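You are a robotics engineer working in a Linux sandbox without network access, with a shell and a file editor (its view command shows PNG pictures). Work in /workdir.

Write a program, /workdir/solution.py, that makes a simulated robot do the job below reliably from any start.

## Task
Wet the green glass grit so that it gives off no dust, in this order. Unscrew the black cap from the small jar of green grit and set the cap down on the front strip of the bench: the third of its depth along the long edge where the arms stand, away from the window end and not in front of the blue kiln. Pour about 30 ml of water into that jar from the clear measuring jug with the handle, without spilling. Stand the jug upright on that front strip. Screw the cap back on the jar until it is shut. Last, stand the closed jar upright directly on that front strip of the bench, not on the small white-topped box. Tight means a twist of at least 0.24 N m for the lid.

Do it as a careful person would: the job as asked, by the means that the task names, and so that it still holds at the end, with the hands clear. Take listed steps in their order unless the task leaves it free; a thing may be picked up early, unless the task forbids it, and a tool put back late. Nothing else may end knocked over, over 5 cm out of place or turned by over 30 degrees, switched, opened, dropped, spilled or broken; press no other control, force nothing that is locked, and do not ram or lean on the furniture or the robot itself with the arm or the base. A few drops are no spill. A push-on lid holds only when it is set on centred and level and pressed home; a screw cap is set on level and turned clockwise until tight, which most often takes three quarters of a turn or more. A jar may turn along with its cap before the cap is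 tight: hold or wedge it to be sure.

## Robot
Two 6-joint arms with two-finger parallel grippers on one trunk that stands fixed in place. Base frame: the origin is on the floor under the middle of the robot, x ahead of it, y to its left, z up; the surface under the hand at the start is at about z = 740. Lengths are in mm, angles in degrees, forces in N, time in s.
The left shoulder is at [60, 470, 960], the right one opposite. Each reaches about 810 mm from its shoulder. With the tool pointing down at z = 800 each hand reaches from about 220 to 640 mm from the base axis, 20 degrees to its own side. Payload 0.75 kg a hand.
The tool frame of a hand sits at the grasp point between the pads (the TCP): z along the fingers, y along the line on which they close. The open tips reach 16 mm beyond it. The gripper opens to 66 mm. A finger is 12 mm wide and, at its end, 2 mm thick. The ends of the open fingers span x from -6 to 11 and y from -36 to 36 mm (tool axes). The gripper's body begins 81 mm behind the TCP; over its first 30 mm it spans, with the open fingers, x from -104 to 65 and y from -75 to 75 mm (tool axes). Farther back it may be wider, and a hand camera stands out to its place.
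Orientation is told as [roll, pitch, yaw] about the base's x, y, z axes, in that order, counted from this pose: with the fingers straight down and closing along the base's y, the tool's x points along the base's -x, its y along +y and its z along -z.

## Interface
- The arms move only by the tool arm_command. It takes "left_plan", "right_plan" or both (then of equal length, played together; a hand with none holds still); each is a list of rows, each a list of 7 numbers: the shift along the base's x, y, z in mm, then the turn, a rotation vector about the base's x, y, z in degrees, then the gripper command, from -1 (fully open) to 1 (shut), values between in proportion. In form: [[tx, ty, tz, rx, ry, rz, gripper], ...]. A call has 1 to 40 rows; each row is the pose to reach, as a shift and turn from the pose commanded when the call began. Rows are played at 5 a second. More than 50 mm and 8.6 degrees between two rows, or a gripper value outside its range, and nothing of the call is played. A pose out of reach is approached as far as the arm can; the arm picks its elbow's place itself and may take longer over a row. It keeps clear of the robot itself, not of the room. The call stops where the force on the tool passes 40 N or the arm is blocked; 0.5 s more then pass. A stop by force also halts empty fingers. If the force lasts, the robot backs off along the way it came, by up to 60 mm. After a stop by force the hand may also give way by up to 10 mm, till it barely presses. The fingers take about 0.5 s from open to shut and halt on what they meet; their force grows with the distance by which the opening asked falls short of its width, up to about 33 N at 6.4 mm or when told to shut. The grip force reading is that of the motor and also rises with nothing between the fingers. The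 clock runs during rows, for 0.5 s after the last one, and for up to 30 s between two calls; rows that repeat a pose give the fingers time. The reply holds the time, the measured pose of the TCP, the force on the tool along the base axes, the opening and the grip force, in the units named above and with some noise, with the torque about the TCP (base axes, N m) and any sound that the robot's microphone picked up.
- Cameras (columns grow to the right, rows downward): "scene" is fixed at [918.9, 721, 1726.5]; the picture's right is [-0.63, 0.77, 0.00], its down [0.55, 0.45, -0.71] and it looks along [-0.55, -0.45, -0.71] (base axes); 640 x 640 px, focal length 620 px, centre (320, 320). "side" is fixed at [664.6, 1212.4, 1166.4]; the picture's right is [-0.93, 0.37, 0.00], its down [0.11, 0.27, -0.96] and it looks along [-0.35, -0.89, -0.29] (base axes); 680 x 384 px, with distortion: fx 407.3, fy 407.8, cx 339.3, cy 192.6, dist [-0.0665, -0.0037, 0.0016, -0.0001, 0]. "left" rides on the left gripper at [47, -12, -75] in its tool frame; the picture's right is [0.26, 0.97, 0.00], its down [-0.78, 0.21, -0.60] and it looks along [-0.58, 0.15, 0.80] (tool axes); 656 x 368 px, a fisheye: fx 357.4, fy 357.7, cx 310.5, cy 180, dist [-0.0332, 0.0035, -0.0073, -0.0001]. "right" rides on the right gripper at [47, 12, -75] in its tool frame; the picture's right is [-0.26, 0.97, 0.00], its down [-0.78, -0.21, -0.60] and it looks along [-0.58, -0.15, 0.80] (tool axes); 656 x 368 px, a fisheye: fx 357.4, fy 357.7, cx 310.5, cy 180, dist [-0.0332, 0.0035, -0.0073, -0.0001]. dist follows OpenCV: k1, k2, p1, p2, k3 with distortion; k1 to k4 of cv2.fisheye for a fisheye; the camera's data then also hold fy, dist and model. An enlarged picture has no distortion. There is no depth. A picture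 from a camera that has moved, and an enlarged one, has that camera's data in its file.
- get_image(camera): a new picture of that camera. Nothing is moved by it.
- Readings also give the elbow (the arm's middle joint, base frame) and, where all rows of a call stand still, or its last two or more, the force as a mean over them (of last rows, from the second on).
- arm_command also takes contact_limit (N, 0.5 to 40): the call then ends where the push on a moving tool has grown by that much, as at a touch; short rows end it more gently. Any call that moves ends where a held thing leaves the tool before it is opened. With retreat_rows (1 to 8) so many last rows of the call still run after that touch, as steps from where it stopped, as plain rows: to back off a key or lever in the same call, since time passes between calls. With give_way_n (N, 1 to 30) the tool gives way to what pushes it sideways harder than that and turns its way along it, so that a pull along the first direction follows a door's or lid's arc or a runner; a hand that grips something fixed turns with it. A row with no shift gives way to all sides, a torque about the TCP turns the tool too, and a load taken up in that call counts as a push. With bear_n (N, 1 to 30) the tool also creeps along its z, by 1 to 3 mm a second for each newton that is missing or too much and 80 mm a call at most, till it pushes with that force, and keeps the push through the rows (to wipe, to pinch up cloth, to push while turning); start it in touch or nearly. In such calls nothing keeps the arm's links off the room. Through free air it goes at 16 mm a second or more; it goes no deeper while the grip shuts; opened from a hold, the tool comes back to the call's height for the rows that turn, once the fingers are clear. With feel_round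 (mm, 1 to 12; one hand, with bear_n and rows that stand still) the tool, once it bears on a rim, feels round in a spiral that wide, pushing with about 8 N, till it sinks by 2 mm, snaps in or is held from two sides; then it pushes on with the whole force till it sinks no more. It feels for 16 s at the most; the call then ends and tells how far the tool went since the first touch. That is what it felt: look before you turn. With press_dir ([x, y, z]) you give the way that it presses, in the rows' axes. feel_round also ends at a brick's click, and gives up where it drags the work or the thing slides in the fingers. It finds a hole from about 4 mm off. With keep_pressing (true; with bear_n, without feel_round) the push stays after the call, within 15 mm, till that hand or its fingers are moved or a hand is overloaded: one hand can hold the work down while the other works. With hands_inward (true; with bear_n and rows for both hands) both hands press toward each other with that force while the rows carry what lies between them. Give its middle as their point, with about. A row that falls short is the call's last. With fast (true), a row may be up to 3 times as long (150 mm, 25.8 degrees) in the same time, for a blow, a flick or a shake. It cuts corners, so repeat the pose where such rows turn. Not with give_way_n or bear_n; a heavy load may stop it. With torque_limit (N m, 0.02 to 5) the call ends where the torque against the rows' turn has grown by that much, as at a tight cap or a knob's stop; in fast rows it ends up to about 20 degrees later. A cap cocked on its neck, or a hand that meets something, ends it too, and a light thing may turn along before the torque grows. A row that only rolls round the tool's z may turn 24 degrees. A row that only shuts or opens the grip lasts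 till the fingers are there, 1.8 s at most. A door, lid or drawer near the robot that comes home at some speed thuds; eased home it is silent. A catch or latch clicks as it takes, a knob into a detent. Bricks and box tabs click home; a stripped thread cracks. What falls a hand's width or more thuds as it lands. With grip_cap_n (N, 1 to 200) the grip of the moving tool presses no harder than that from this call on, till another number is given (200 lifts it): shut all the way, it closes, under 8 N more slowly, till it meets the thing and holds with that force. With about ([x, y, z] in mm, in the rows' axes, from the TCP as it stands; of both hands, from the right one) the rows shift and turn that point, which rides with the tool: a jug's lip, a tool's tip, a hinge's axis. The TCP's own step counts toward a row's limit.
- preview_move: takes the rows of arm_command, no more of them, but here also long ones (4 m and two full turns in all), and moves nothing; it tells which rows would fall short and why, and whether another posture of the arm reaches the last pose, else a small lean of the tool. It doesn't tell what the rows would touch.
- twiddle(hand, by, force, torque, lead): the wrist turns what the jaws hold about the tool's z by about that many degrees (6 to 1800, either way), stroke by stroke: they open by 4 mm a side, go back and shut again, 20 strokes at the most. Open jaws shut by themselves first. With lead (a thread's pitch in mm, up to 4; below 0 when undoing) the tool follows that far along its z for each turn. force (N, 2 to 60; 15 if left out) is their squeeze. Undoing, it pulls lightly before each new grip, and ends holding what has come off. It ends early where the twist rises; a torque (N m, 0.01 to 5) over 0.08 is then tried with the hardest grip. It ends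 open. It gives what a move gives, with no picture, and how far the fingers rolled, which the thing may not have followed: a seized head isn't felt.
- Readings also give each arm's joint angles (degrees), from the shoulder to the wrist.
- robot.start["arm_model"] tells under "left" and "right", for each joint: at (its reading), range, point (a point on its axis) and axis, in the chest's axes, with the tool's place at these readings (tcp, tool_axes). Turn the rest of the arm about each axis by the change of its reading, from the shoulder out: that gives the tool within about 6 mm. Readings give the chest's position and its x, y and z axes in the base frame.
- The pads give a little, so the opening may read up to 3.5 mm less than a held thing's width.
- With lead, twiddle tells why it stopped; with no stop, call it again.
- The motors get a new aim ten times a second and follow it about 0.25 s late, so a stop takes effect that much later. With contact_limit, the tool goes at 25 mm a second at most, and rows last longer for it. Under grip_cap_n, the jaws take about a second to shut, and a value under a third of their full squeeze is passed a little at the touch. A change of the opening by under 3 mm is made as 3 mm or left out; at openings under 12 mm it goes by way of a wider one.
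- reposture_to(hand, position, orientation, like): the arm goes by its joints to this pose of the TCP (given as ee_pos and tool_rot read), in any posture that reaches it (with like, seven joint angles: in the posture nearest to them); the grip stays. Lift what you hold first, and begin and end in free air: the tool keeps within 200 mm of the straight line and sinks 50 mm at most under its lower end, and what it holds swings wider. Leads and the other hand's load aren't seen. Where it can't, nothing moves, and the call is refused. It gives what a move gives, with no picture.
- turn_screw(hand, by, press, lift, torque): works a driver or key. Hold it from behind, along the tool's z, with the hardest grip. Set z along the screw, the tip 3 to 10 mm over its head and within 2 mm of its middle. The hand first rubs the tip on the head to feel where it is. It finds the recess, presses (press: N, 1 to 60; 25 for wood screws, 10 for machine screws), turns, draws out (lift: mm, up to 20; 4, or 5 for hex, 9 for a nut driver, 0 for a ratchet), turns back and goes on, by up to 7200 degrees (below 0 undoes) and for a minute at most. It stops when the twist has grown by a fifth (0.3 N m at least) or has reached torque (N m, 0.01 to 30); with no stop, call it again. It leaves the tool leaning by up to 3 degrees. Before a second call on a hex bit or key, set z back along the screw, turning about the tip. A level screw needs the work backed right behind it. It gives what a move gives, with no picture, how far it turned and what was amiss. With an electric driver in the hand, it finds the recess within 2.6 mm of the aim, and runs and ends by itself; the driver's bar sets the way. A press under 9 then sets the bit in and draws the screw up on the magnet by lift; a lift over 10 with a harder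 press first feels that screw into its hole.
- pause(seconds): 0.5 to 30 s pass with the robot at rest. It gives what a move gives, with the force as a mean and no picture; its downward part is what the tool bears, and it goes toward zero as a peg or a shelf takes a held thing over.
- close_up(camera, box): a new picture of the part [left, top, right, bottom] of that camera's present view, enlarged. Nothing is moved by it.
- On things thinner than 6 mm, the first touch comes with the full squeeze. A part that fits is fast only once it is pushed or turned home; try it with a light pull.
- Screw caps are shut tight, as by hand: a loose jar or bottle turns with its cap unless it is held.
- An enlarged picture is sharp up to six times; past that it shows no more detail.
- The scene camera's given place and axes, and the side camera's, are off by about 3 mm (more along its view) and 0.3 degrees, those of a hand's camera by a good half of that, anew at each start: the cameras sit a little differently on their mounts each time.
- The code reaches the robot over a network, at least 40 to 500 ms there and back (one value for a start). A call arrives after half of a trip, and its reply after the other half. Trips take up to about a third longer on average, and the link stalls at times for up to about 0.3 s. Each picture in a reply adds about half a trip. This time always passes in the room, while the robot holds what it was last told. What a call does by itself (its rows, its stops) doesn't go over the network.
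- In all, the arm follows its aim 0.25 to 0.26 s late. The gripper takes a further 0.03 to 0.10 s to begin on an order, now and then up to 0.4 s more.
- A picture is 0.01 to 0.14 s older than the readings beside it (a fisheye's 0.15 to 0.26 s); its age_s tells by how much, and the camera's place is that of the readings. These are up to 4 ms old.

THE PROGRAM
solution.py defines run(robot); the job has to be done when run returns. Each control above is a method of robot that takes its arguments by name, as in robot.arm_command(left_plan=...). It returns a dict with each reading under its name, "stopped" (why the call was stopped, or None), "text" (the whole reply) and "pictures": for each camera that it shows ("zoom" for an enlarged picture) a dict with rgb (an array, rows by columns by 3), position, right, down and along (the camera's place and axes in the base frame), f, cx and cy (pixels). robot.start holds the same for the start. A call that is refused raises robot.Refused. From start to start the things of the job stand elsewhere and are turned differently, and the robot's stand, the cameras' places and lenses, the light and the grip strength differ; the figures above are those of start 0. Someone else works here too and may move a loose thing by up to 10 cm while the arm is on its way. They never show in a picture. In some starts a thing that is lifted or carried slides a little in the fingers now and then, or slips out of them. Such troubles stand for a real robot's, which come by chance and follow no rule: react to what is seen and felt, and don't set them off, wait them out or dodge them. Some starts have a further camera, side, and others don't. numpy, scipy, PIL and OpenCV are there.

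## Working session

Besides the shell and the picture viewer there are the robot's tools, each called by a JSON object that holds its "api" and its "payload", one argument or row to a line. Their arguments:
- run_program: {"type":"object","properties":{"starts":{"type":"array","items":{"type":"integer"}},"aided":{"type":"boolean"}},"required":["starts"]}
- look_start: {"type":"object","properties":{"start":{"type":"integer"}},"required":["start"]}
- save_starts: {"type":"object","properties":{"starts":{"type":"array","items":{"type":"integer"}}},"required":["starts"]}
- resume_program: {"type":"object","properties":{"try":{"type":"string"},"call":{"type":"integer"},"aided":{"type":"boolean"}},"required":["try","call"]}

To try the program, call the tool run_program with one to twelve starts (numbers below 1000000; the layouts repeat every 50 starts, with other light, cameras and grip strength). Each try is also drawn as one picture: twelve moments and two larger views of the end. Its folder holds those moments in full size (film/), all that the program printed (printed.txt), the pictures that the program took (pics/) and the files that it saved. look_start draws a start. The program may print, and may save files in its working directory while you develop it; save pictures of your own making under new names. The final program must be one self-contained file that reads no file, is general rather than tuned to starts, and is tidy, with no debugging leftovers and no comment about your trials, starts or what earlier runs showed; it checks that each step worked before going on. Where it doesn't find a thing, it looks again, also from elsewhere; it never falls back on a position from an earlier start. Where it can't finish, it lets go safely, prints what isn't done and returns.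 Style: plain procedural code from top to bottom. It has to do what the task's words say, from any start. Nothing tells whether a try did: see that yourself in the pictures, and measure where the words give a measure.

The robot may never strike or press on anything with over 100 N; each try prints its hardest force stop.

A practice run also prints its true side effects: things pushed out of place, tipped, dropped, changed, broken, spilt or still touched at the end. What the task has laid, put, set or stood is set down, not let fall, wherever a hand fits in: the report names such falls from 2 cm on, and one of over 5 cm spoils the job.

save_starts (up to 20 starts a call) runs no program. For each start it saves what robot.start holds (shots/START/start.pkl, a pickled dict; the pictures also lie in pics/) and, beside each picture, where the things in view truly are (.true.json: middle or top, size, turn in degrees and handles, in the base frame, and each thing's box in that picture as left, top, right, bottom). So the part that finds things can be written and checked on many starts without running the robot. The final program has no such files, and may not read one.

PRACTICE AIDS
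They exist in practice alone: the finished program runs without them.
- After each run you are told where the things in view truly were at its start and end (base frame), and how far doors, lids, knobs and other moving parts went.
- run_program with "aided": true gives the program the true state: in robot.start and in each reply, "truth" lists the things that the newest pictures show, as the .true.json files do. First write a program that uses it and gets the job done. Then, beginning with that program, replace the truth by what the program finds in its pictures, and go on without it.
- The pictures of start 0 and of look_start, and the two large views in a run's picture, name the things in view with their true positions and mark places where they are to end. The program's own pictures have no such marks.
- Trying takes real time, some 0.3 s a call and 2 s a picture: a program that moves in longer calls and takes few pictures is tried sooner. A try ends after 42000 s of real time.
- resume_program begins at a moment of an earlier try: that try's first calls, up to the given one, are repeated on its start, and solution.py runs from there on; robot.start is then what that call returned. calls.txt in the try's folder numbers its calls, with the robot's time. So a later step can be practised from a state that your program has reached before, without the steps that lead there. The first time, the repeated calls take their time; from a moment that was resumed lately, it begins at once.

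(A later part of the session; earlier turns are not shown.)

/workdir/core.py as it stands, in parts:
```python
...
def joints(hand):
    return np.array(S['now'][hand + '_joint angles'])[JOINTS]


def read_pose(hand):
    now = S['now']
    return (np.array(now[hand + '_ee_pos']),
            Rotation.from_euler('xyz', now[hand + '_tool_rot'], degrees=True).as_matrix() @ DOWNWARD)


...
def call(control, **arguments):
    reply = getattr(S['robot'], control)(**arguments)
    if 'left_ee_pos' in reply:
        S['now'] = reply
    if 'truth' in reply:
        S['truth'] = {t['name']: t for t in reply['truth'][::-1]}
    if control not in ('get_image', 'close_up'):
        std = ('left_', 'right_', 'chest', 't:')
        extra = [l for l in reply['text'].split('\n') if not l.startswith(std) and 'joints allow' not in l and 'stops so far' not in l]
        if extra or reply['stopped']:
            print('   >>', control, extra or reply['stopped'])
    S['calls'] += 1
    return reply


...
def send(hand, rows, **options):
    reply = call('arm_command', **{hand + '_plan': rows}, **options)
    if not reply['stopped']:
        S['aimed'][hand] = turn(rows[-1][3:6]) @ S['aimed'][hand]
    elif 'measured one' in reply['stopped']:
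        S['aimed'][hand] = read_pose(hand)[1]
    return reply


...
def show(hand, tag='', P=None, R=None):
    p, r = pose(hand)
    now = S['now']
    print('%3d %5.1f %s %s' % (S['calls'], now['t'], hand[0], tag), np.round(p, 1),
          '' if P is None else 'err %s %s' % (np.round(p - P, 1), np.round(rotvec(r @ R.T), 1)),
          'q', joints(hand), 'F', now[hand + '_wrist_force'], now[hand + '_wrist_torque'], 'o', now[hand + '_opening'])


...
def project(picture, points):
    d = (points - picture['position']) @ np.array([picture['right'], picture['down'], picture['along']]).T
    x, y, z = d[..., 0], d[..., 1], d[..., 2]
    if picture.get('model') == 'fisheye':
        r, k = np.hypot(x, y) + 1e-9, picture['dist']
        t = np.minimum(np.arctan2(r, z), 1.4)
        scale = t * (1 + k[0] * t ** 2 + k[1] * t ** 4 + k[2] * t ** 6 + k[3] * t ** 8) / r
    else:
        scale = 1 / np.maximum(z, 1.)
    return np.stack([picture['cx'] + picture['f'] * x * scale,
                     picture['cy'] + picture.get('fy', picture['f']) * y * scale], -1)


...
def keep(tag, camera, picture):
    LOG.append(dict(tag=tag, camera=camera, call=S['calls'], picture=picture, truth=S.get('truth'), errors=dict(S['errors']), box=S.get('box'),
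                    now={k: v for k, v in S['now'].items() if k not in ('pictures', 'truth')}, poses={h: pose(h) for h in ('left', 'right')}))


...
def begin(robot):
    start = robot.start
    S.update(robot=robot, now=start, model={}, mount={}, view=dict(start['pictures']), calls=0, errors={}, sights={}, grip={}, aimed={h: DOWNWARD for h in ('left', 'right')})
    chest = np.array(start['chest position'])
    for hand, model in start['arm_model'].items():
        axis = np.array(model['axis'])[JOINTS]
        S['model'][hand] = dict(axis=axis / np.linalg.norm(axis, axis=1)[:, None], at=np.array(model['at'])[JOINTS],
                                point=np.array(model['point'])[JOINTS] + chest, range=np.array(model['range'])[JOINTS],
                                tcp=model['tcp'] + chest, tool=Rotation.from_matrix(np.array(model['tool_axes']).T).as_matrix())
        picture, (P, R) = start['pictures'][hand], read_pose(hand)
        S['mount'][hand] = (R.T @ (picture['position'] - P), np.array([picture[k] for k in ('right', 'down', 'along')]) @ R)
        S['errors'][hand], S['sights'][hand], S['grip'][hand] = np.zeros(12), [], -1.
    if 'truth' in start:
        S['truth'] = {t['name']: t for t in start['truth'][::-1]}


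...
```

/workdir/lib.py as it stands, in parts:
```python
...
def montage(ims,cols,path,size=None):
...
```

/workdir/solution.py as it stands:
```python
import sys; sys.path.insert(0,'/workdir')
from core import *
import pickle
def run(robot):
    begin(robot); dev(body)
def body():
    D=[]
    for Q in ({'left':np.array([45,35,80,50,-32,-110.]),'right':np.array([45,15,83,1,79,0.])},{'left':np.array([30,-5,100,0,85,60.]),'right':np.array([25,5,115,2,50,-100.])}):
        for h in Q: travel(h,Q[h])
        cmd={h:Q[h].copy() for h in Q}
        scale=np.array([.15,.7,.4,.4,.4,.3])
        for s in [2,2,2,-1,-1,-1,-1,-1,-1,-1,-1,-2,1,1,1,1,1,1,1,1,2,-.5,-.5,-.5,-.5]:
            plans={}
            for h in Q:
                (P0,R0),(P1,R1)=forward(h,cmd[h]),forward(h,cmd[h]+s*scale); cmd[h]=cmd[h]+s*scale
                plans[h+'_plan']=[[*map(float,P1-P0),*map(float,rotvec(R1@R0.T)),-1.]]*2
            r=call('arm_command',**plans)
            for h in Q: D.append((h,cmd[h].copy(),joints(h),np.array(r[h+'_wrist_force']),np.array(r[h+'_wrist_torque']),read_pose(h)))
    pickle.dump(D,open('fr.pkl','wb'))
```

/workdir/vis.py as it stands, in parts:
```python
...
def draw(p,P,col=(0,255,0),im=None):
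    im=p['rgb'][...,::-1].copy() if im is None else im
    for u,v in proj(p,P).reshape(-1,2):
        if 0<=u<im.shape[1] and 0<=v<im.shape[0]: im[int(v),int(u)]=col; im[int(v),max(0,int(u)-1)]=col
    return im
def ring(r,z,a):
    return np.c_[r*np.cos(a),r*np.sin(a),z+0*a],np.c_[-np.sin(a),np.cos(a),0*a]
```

```bash
cd /workdir
cat > arm.py <<'EOF'
import cv2
import numpy as np
from scipy.optimize import least_squares
from scipy.spatial.transform import Rotation

UP = np.array([0., 0., 1.])
DOWNWARD = np.diag([-1., 1., -1.])
JOINTS = [0, 1, 3, 4, 5, 6]
SLACK = np.array([.12, 1., .25, .15, .2, .15])
SHOULDER = {'left': np.array([60., 470., 0.]), 'right': np.array([60., -470., 0.])}
BENCH = 740.
BOX_TOP = BENCH + 66
S = {}


class Stuck(Exception):
    """The job cannot go on."""


def turn(vector):
    return cv2.Rodrigues(np.radians(np.array(vector, float)))[0]


def rotvec(matrix):
    return Rotation.from_matrix(matrix).as_rotvec(degrees=True)


def norm(v):
    return float(np.linalg.norm(v))


def wrap(degrees):
    return (degrees + 180) % 360 - 180


def heading(degrees):
    a = np.radians(degrees)
    return np.stack([np.cos(a), np.sin(a), 0 * a], -1)


def bearing(v):
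    return float(np.degrees(np.arctan2(v[1], v[0])))


def course_to(hand, point):
    return bearing(point - SHOULDER[hand])


def at_height(point, z):
    return np.array([point[0], point[1], z], float)


def aim(course, dip, roll=0.):
    """Tool axes whose fingers point along a compass course, dipped below level and rolled."""
    return turn([0, 0, course]) @ turn([0, dip - 90, 0]) @ DOWNWARD @ turn([0, 0, roll])


def forward(hand, q, errors=None):
    """Tool pose at joint angles q; errors are six joint offsets, a tool shift and a base shift."""
    model = S['model'][hand]
    angles = q - model['at'] + (0 if errors is None else errors[:6])
    R, t = np.eye(3), np.zeros(3)
    for axis, angle, point in zip(model['axis'], angles, model['point']):
        step = turn(axis * angle)
        t, R = t + R @ (point - step @ point), R @ step
    P, R = R @ model['tcp'] + t, R @ model['tool']
    return (P, R) if errors is None else (P + R @ errors[6:9] + errors[9:], R)


def joints(hand):
    return np.array(S['now'][hand + '_joint angles'])[JOINTS]


def opening(hand):
    return S['now'][hand + '_opening']


def read_pose(hand):
    now = S['now']
    return (np.array(now[hand + '_ee_pos']),
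            Rotation.from_euler('xyz', now[hand + '_tool_rot'], degrees=True).as_matrix() @ DOWNWARD)


def pose(hand):
    """The read tool pose with the calibration applied."""
    q = joints(hand)
    (P, R), (P0, R0), (P1, R1) = read_pose(hand), forward(hand, q), forward(hand, q, S['errors'][hand])
    return P + P1 - P0, R1 @ R0.T @ R


def inverse(hand, P, R, seed=None):
    """Joint angles nearest to the seed that give this pose, and how far they miss it."""
    low, high = S['model'][hand]['range'].T + np.array([[5.], [-5.]])
    seed = np.clip(joints(hand) if seed is None else seed, low + .1, high - .1)

    def miss(q):
        p, r = forward(hand, q, S['errors'][hand])
        return np.r_[p - P, 4 * rotvec(r @ R.T)]
    fit = least_squares(miss, seed, bounds=(low, high), xtol=1e-5, max_nfev=40)
    return fit.x, norm(fit.fun)


def call(control, **arguments):
    reply = getattr(S['robot'], control)(**arguments)
    if 'left_ee_pos' in reply:
        S['now'] = reply
    return reply


def follow(hand, path, still=0, **options):
    """Moves through the joint angles of the path, taking up each joint's friction as it reverses."""
    q, slack = joints(hand), S['slack'][hand]
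    sag = S['aim'][hand] - q - slack
    stations = [(S['aim'][hand], slack)]
    for before, after in zip([q] + list(path), path):
        slack = np.clip(slack + 8 * (after - before), -SLACK, SLACK)
        last, goal = stations[-1][0], after + sag + slack
        (P0, R0), (P1, R1) = forward(hand, last), forward(hand, goal)
        n = int(max(norm(P1 - P0) / 46, norm(rotvec(R1 @ R0.T)) / 8.2)) + 1
        stations += [(last + (goal - last) * k / n, slack) for k in range(1, n + 1)]
    stations = stations[1:] + stations[-1:] * still
    while stations:
        (P0, R0), rows = forward(hand, S['aim'][hand]), []
        while stations and len(rows) < 40 and (not rows or norm(rows[-1][3:6]) < 165):
            S['aim'][hand], S['slack'][hand] = stations.pop(0)
            P, R = forward(hand, S['aim'][hand])
            rows.append([*map(float, P - P0), *map(float, rotvec(R @ R0.T)), S['grip'][hand]])
        reply = call('arm_command', **{hand + '_plan': rows}, **options)
        if 'measured one' in reply['text']:
            S['aim'][hand], S['slack'][hand] = joints(hand), np.zeros(6)
        elif reply['stopped'] or 'out of reach' in reply['text']:
            S['aim'][hand] = joints(hand) + sag + S['slack'][hand]
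        if reply['stopped']:
            break
    return reply['stopped']


def eased(n):
    """Fractions of a move that starts and ends gently and takes n rows at full speed."""
    speed = np.ones(n) if n < 3 else np.r_[.3, .7, np.ones(n - 2), .7, .3]
    return np.cumsum(speed) / speed.sum()


def through(hand, poses):
    """Joint path through the poses, or None where the arm cannot take them."""
    path = [joints(hand)]
    for P, R in poses:
        q, miss = inverse(hand, P, R, path[-1])
        if miss > 6:
            return None
        path.append(q)
    return path[1:]


def move(hand, P, R, step=30., swing=6., within=None, **options):
    """Moves the tool along a straight line; with within, corrects until it is that near."""
    for _ in range(4):
        P0, R0 = forward(hand, joints(hand), S['errors'][hand])
        P1 = P + P0 - pose(hand)[0]
        twist = rotvec(R @ R0.T)
        n = int(max(norm(P1 - P0) / step, norm(twist) / swing)) + 1
        path = through(hand, [(P0 + (P1 - P0) * s, turn(twist * s) @ R0) for s in eased(n)])
        if path is None:
            raise Stuck('the %s arm cannot reach %s' % (hand, np.round(P)))
        stopped = follow(hand, path, **options)
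        if stopped or within is None or norm(pose(hand)[0] - P) < within:
            break
    return stopped


def shift(hand, by, **options):
    P, R = pose(hand)
    return move(hand, P + by, R, **options)


def travel(hand, q, step=40., swing=7.5):
    """Moves all joints evenly to q."""
    q0 = joints(hand)
    poses = [forward(hand, q0 + (q - q0) * s) for s in np.linspace(0, 1, 11)]
    pace = max(max(norm(a[0] - b[0]) / step, norm(rotvec(a[1] @ b[1].T)) / swing) for a, b in zip(poses, poses[1:]))
    return follow(hand, [q0 + (q - q0) * s for s in eased(int(10 * pace) + 1)])


def reposture(hand, q):
    """Goes to q by the joints, also where the wrist has to bend the other way."""
    P, R = forward(hand, q)
    orientation = Rotation.from_matrix(R @ DOWNWARD).as_euler('xyz', degrees=True)
    call('reposture_to', hand=hand, position=P.tolist(), orientation=orientation.tolist(),
         like=np.insert(q, 2, 0).tolist())
    S['aim'][hand], S['slack'][hand] = q, np.zeros(6)


def roll(hand, angle, rise=0., step=8., **options):
    """Turns the last joint alone (clockwise from above is positive), rising as a thread would."""
    q, (P, R) = joints(hand), forward(hand, joints(hand), S['errors'][hand])
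    change = inverse(hand, P + rise * UP, R)[0] - q + np.eye(6)[5] * angle
    n = int(abs(angle) / step) + 1
    return follow(hand, [q + change * k / n for k in range(1, n + 1)], **options)


def fingers(hand, width, rows=3):
    S['grip'][hand] = float(np.clip(1 - width / 33, -1, 1))
    call('arm_command', **{hand + '_plan': [[0, 0, 0, 0, 0, 0, S['grip'][hand]]] * rows})
    return opening(hand)


def begin(robot):
    start = robot.start
    S.clear()
    S.update(robot=robot, now=start, view=dict(start['pictures']), model={}, mount={}, errors={}, sights={},
             grip={}, aim={}, slack={})
    chest = np.array(start['chest position'])
    for hand, model in start['arm_model'].items():
        axis = np.array(model['axis'])[JOINTS]
        S['model'][hand] = dict(axis=axis / np.linalg.norm(axis, axis=1)[:, None], at=np.array(model['at'])[JOINTS],
                                point=np.array(model['point'])[JOINTS] + chest, tcp=model['tcp'] + chest,
                                range=np.array(model['range'])[JOINTS],
                                tool=Rotation.from_matrix(np.array(model['tool_axes']).T).as_matrix())
        picture, (P, R) = start['pictures'][hand], read_pose(hand)
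        S['mount'][hand] = (R.T @ (picture['position'] - P), camera_axes(picture) @ R)
        S['errors'][hand], S['sights'][hand], S['grip'][hand] = np.zeros(12), [], -1.
        S['aim'][hand], S['slack'][hand] = inverse(hand, P, DOWNWARD)[0], np.zeros(6)


def camera_axes(picture):
    return np.array([picture['right'], picture['down'], picture['along']])


def project(picture, points):
    d = (points - picture['position']) @ camera_axes(picture).T
    x, y, z = d[..., 0], d[..., 1], d[..., 2]
    if picture.get('model') == 'fisheye':
        r, k = np.hypot(x, y) + 1e-9, picture['dist']
        t = np.minimum(np.arctan2(r, z), 1.4)
        scale = t * (1 + k[0] * t ** 2 + k[1] * t ** 4 + k[2] * t ** 6 + k[3] * t ** 8) / r
    else:
        scale = 1 / np.maximum(z, 1.)
    return np.stack([picture['cx'] + picture['f'] * x * scale,
                     picture['cy'] + picture.get('fy', picture['f']) * y * scale], -1)


def sample(image, uv):
    flat = uv.reshape(-1, 2).astype(np.float32) - .5
    grid = np.resize(flat, (len(flat) // 1024 + 1, 1024, 2))
    values = cv2.remap(image, grid, None, cv2.INTER_LINEAR, borderMode=cv2.BORDER_REPLICATE)
    return values.reshape((-1,) + image.shape[2:])[:len(flat)].reshape(uv.shape[:-1] + image.shape[2:])


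def inside(picture, uv, margin=3):
    return ((uv > margin) & (uv < np.array(picture['rgb'].shape[1::-1]) - margin)).all(-1)


def shifted(picture, by, R, about):
    return dict(picture, position=about + by + R @ (picture['position'] - about),
                **{axis: R @ picture[axis] for axis in ('right', 'down', 'along')})


def corrected(camera, picture):
    if camera not in S['model']:
        return picture
    (P0, R0), (P1, R1) = read_pose(camera), pose(camera)
    return shifted(picture, P1 - P0, R1 @ R0.T, P0)


def look(camera):
    S['view'][camera] = corrected(camera, call('get_image', camera=camera)['pictures'][camera])
    return S['view'][camera]


def zoom(camera, point, radius):
    """An enlarged picture of what lies within the radius of the point."""
    view = S['view'][camera]
    if camera in S['model']:
        (P, R), (place, axes) = pose(camera), S['mount'][camera]
        view = dict(view, position=P + R @ place, **dict(zip(('right', 'down', 'along'), axes @ R.T)))
    size = np.array(view['rgb'].shape[1::-1])
    half = radius * view['f'] / norm(point - view['position'])
    middle = np.clip(project(view, point), 10, size - 10)
    box = np.r_[np.maximum(middle - half, 0), np.minimum(middle + half, size)]
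    return corrected(camera, call('close_up', camera=camera, box=box.tolist())['pictures']['zoom'])
EOF
cat > t4.py <<'EOF'
from arm import *
import pickle
np.set_printoptions(precision=0,suppress=True,linewidth=200)
class B: start=pickle.load(open('shots/0/start.pkl','rb'))
begin(B)
print(S['model']['left']['range'])
for jx in (330,430):
  for jy in (-100,-200):
    jar=np.array([jx,jy,BOX_TOP]); cl=course_to('left',jar); print(jar)
    for off in (12,):
        R=aim(cl+off+3,22,180); G=jar+[0,0,37]; q=np.array([60,50,80,40,-25,140.])
        for d in ([0,0],[45,0],[90,20],[90,120]):
            q,m=inverse('left',G-d[0]*R[:,2]+d[1]*UP,R,q); print('  grip',d,q,round(m,1))
    x=jx+55; y=max(jy+265,470-np.sqrt(490**2-(x-60)**2)); spot=np.array([x,y,BENCH]); c=course_to('left',spot)
    for dip in (0,5):
      psi=c+104; h=heading(psi); G=spot+95*h+98*UP; R=aim(psi-90,dip); q=np.array([10,30,140,0,-70,0.])
      for d in ([0,0],[70,0],[70,100],[0,150]):
        q,m=inverse('left',G-d[0]*R[:,2]+d[1]*UP,R,q); print('  handle',dip,spot,d,q,round(m,1))
      grip=np.array([97.6,0,98]); rel=turn([0,2.5,0])@aim(-90,dip,0); lip=np.array([-71,0,144.3])
      for th,dz in ((0,170),(25,120),(45,70),(60,10),(75,10)):
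        J=turn([0,0,cl+106])@turn([0,-th,0]); L=np.r_[jar[:2],879+dz]+8*heading(cl+106)
        q,m=inverse('left',L+J@(grip-lip),J@rel,q); print('     pour',th,q,round(m,1))
EOF
python3 t4.py
```

```text
[[-175.  175.]
 [-104.   70.]
 [   2.  178.]
 [-175.  175.]
 [-105.  126.]
 [-175.  175.]]
[ 330. -100.  806.]
  grip [0, 0] [ 71.  43.  93.  42. -30. 151.] 0.0
  grip [45, 0] [ 73.  36. 104.  41. -34. 153.] 0.0
  grip [90, 20] [ 75.  26. 114.  45. -35. 151.] 0.0
  grip [90, 120] [ 75.  14. 110.  69. -25. 123.] 0.0
  handle 0 [385. 165. 740.] [0, 0] [ 32.  43. 140.   3. -93.   0.] 0.0
  handle 0 [385. 165. 740.] [70, 0] [  34.   41.  153.    5. -100.    1.] 16.9
  handle 0 [385. 165. 740.] [70, 100] [ 34.  14. 160.   5. -84.  -1.] 0.0
  handle 0 [385. 165. 740.] [0, 150] [ 32.   6. 146.   4. -62.  -2.] 0.0
     pour 0 [ 48.  26. 106.  -1. -42.   3.] 0.0
     pour 25 [ 48.  23. 105.  -1. -38. -21.] 0.0
     pour 45 [ 51.  22. 105.   3. -37. -45.] 0.0
     pour 60 [ 55.  25. 106.   9. -41. -64.] 0.0
     pour 75 [ 59.  23. 103.  18. -37. -87.] 0.0
  handle 5 [385. 165. 740.] [0, 0] [ 32.  39. 141.   3. -85.  -0.] 0.0
  handle 5 [385. 165. 740.] [70, 0] [ 34.  40. 154.   5. -99.   1.] 0.0
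  handle 5 [385. 165. 740.] [70, 100] [ 34.   6. 160.   5. -71.  -1.] 0.0
  handle 5 [385. 165. 740.] [0, 150] [ 32.   2. 145.   4. -52.  -2.] 0.0
     pour 0 [ 48.  24. 106.  -1. -34.   3.] 0.0
     pour 25 [ 49.  21. 105.   4. -31. -26.] 0.0
     pour 45 [ 52.  21. 104.  13. -32. -54.] 0.0
     pour 60 [ 57.  24. 105.  20. -38. -73.] 0.0
     pour 75 [ 62.  23. 102.  31. -37. -98.] 0.0
[ 330. -200.  806.]
  grip [0, 0] [ 73.  58.  62.  70. -20. 118.] 0.0
  grip [45, 0] [ 75.  49.  78.  58. -24. 132.] 0.0
  grip [90, 20] [ 77.  38.  90.  58. -26. 134.] 0.0
  grip [90, 120] [ 77.  28.  86.  88. -22. 101.] 0.0
  handle 0 [385. 103. 740.] [0, 0] [ 39.  43. 131.   5. -85.  -0.] 0.0
  handle 0 [385. 103. 740.] [70, 0] [ 41.  44. 144.   7. -98.   1.] 0.0
  handle 0 [385. 103. 740.] [70, 100] [ 41.  16. 151.   7. -78.  -2.] 0.0
  handle 0 [385. 103. 740.] [0, 150] [ 39.  11. 137.   6. -58.  -3.] 0.0
     pour 0 [ 55.  39.  81.   5. -30.  -2.] 0.0
     pour 25 [ 54.  37.  80.   5. -27. -27.] 0.0
     pour 45 [ 57.  36.  79.  10. -26. -52.] 0.0
     pour 60 [ 60.  39.  79.  16. -29. -72.] 0.0
     pour 75 [ 64.  38.  76.  27. -26. -97.] 0.0
  handle 5 [385. 103. 740.] [0, 0] [ 39.  40. 133.   5. -77.  -1.] 0.0
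  handle 5 [385. 103. 740.] [70, 0] [ 41.  38. 147.   7. -89.   0.] 0.0
  handle 5 [385. 103. 740.] [70, 100] [ 41.  10. 151.   7. -66.  -2.] 0.0
  handle 5 [385. 103. 740.] [0, 150] [ 39.   8. 136.   6. -49.  -4.] 0.0
     pour 0 [ 55.  38.  80.   6. -23.  -3.] 0.0
     pour 25 [ 55.  36.  79.  14. -20. -35.] 0.0
     pour 45 [ 58.  36.  78.  26. -22. -66.] 0.0
     pour 60 [ 61.  39.  78.  31. -27. -85.] 0.0
     pour 75 [  66.   38.   74.   43.  -27. -112.] 0.0
[ 430. -100.  806.]
  grip [0, 0] [ 63.  50.  78.  52. -24. 138.] 0.0
  grip [45, 0] [ 64.  42.  91.  48. -28. 145.] 0.0
  grip [90, 20] [ 66.  32. 102.  50. -30. 144.] 0.0
  grip [90, 120] [ 66.  21.  98.  77. -23. 113.] 0.0
  handle 0 [485. 226. 740.] [0, 0] [ 21.  43. 131.   5. -85.  -0.] 0.0
  handle 0 [485. 226. 740.] [70, 0] [ 22.  44. 145.   7. -98.   1.] 0.0
  handle 0 [485. 226. 740.] [70, 100] [ 22.  16. 151.   7. -78.  -2.] 0.0
  handle 0 [485. 226. 740.] [0, 150] [ 21.  11. 137.   6. -58.  -3.] 0.0
     pour 0 [ 42.  33.  94.   2. -36.   1.] 0.0
     pour 25 [ 42.  30.  93.   2. -33. -24.] 0.0
     pour 45 [ 45.  29.  92.   7. -32. -48.] 0.0
     pour 60 [ 48.  32.  93.  12. -35. -68.] 0.0
     pour 75 [ 52.  30.  90.  22. -32. -92.] 0.0
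  handle 5 [485. 226. 740.] [0, 0] [ 21.  40. 133.   5. -77.  -1.] 0.0
  handle 5 [485. 226. 740.] [70, 0] [ 22.  38. 147.   7. -89.   0.] 0.0
  handle 5 [485. 226. 740.] [70, 100] [ 22.  10. 151.   7. -66.  -2.] 0.0
  handle 5 [485. 226. 740.] [0, 150] [ 21.   8. 136.   6. -49.  -4.] 0.0
     pour 0 [ 42.  31.  93.   2. -29.   1.] 0.0
     pour 25 [ 43.  28.  92.   8. -26. -30.] 0.0
     pour 45 [ 46.  28.  91.  19. -27. -59.] 0.0
     pour 60 [ 50.  32.  91.  25. -33. -78.] 0.0
     pour 75 [  54.   30.   88.   36.  -32. -104.] 0.0
[ 430. -200.  806.]
  grip [0, 0] [ 66.  65.  47.  95. -17.  92.] 12.9
  grip [45, 0] [ 67.  57.  61.  78. -20. 111.] 0.0
  grip [90, 20] [ 69.  45.  76.  70. -23. 120.] 0.0
  grip [90, 120] [ 69.  36.  72. 103. -22.  85.] 0.0
  handle 0 [485. 226. 740.] [0, 0] [ 21.  43. 131.   5. -85.  -0.] 0.0
  handle 0 [485. 226. 740.] [70, 0] [ 22.  44. 145.   7. -98.   1.] 0.0
  handle 0 [485. 226. 740.] [70, 100] [ 22.  16. 151.   7. -78.  -2.] 0.0
  handle 0 [485. 226. 740.] [0, 150] [ 21.  11. 137.   6. -58.  -3.] 0.0
     pour 0 [ 49.  47.  66.   9. -23.  -6.] 0.0
     pour 25 [ 48.  45.  65.  10. -20. -32.] 0.0
     pour 45 [ 51.  45.  64.  17. -19. -59.] 0.0
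     pour 60 [ 53.  48.  63.  23. -22. -79.] 0.0
     pour 75 [  57.   47.   59.   38.  -20. -109.] 0.0
  handle 5 [485. 226. 740.] [0, 0] [ 21.  40. 133.   5. -77.  -1.] 0.0
  handle 5 [485. 226. 740.] [70, 0] [ 22.  38. 147.   7. -89.   0.] 0.0
  handle 5 [485. 226. 740.] [70, 100] [ 22.  10. 151.   7. -66.  -2.] 0.0
  handle 5 [485. 226. 740.] [0, 150] [ 21.   8. 136.   6. -49.  -4.] 0.0
     pour 0 [ 49.  46.  65.  12. -16.  -9.] 0.0
     pour 25 [ 49.  44.  63.  25. -14. -47.] 0.0
     pour 45 [ 52.  44.  62.  39. -16. -80.] 0.0
     pour 60 [ 55.  47.  62.  42. -21. -97.] 0.0
     pour 75 [  59.   48.   57.   57.  -22. -127.] 0.0
```

```bash
cd /workdir && cat > t4.py <<'EOF'
from arm import *
import pickle
np.set_printoptions(precision=1,suppress=True,linewidth=200)
class B: start=pickle.load(open('shots/0/start.pkl','rb'))
begin(B)
S['model']['left']['range'][1,1]=85
for jx,jy in ((430,-200),(380,-200),(430,-150)):
    jar=np.array([jx,jy,BOX_TOP]); cl=course_to('left',jar); print(jar)
    for dip in (18,22,26):
      for off in (5,8,12,15):
        R=aim(cl+off,dip,180); G=jar+[0,0,38]-3*R[:,2]; q=np.array([60,50,80,40,-25,140.])
        q,m=inverse('left',G,R,q); print('  grip',dip,off,q,round(m,1))
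EOF
python3 t4.py
```

```text
[ 430. -200.  806.]
  grip 18 5 [ 62.8  66.2  47.3  49.4  -8.4 132.9] 0.0
  grip 18 8 [ 63.8  66.7  46.4  64.9 -11.2 118.8] 0.0
  grip 18 12 [ 65.1  67.6  44.4  77.7 -15.6 107.8] 0.0
  grip 18 15 [ 66.   68.7  42.3  84.5 -19.  102.2] 0.0
  grip 22 5 [62.7 66.  45.  99.8 -6.3 82.6] 0.0
  grip 22 8 [ 63.7  66.5  44.  100.2 -10.   83.6] 0.0
  grip 22 12 [ 65.   67.5  41.9 102.3 -15.   83.2] 0.0
  grip 22 15 [ 65.9  68.6  39.7 104.4 -18.9  82.4] 0.0
  grip 26 5 [ 62.7  66.4  41.6 143.7 -10.   38.7] 0.0
  grip 26 8 [ 63.6  66.9  40.5 132.9 -12.9  51. ] 0.0
  grip 26 12 [ 64.8  68.   38.3 126.  -17.5  59.7] 0.0
  grip 26 15 [ 65.7  69.2  35.9 123.9 -21.3  63.1] 0.0
[ 380. -200.  806.]
  grip 18 5 [ 66.2  60.5  59.3  28.9 -13.4 153.8] 0.0
  grip 18 8 [ 67.3  60.9  58.6  43.  -15.2 141.3] 0.0
  grip 18 12 [ 68.6  61.6  57.1  57.6 -18.3 128.8] 0.0
  grip 18 15 [ 69.6  62.3  55.6  66.2 -21.  121.7] 0.0
  grip 22 5 [ 66.2  60.   57.6  48.9  -8.3 133.9] 0.0
  grip 22 8 [ 67.2  60.3  56.9  64.1 -11.1 120.3] 0.0
  grip 22 12 [ 68.5  61.   55.4  76.5 -15.3 110. ] 0.0
  grip 22 15 [ 69.5  61.8  53.8  82.9 -18.6 105.1] 0.0
  grip 26 5 [ 66.1  59.8  55.1 100.8  -6.1  82. ] 0.0
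  grip 26 8 [ 67.1  60.2  54.4 100.4  -9.7  84.1] 0.0
  grip 26 12 [ 68.3  60.9  52.9 101.8 -14.5  84.9] 0.0
  grip 26 15 [ 69.3  61.7  51.3 103.4 -18.2  84.8] 0.0
[ 430. -150.  806.]
  grip 18 5 [ 61.   56.4  68.   22.  -17.6 161. ] 0.0
  grip 18 8 [ 62.1  56.7  67.4  33.8 -18.9 151. ] 0.0
  grip 18 12 [ 63.5  57.3  66.1  47.4 -21.3 139.8] 0.0
  grip 18 15 [ 64.5  57.9  64.8  56.  -23.5 132.9] 0.0
  grip 22 5 [ 61.   55.7  66.6  31.9 -11.9 151.1] 0.0
  grip 22 8 [ 62.   56.   66.   46.6 -13.9 138.3] 0.0
  grip 22 12 [ 63.4  56.6  64.7  61.  -17.2 126.2] 0.0
  grip 22 15 [ 64.3  57.2  63.4  69.2 -20.  119.7] 0.0
  grip 26 5 [ 60.9  55.3  64.6  58.4  -7.1 124.7] 0.0
  grip 26 8 [ 61.9  55.6  63.9  72.  -10.1 113. ] 0.0
  grip 26 12 [ 63.2  56.2  62.7  82.2 -14.5 105.1] 0.0
  grip 26 15 [ 64.1  56.8  61.4  87.5 -17.9 101.6] 0.0
```

```bash
cd /workdir && sed -i 's/low, high = S\[.model.\]\[hand\]\[.range.\].T + np.array(\[\[5.\], \[-5.\]\])/low, high = S['"'model'"'][hand]['"'range'"'].T + np.outer([1, -1], [5, 1.5, 5, 5, 3, 5])/' arm.py && grep -n "low, high =" arm.py && cat > t5.py <<'EOF'
from arm import *
import pickle,vis
from lib import montage
L=pickle.load(open('runs/013_start34/log.pkl','rb'))
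p=L[1]['picture']; a=np.radians(np.arange(0,360,6.))
def model(x,i):
    P1,T1=vis.ring(22,60,a); b=np.radians(bearing(p['position']-[376,-151,0])+np.arange(-70,70,5.)); P2,T2=vis.ring(25,1,b)
    return np.r_[P1,P2]+[x[0],x[1],806+x[2]],np.r_[T1,T2]
x=vis.fit([p],model,np.array([376,-151,0.])); print(x)
im=vis.draw(p,model(x,0)[0])[::-1,::-1]
jar=np.array([x[0],x[1],806+x[2]])
def chart(p):
    t=bearing(p['position']-jar); z=np.arange(-2,50,.2)
    P=jar+23.5*heading(t+np.arange(-65,65.1,.5))[None]+z[:,None,None]*UP
    return sample(np.log(cv2.GaussianBlur(p['rgb'].astype(np.float32),(0,0),1)+8),project(p,P))
ref=chart(p); ims=[];ds=[]
for i in (1,6,8,10,12,14):
    c=chart(L[i]['picture']); 
    g=lambda c:c[...,1]
    W=np.eye(2,3,dtype=np.float32); cv2.findTransformECC(g(ref),g(c),W,cv2.MOTION_TRANSLATION); print(W[:,2])
    c=cv2.warpAffine(c,W,c.shape[1::-1],flags=cv2.INTER_LINEAR|cv2.WARP_INVERSE_MAP,borderMode=cv2.BORDER_REPLICATE)
    d=c-ref; ims.append(np.clip(np.exp(c[::-1,:,::-1])*1.5,0,255).astype(np.uint8)); ds.append(np.clip(128+400*d[::-1,:,::-1],0,255).astype(np.uint8))
montage(ims+ds+[im[130:600,130:560]],6,'view/a.png',310)
EOF
python3 t5.py
```

```text
93:    low, high = S['model'][hand]['range'].T + np.outer([1, -1], [5, 1.5, 5, 5, 3, 5])
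[ 376.2 -146.     0.1]
[ 0. -0.]
[-4.7  0.2]
[-4.4  0.3]
[-4.6  0.3]
[-4.7  0.2]
[-4.4 -0.3]
```

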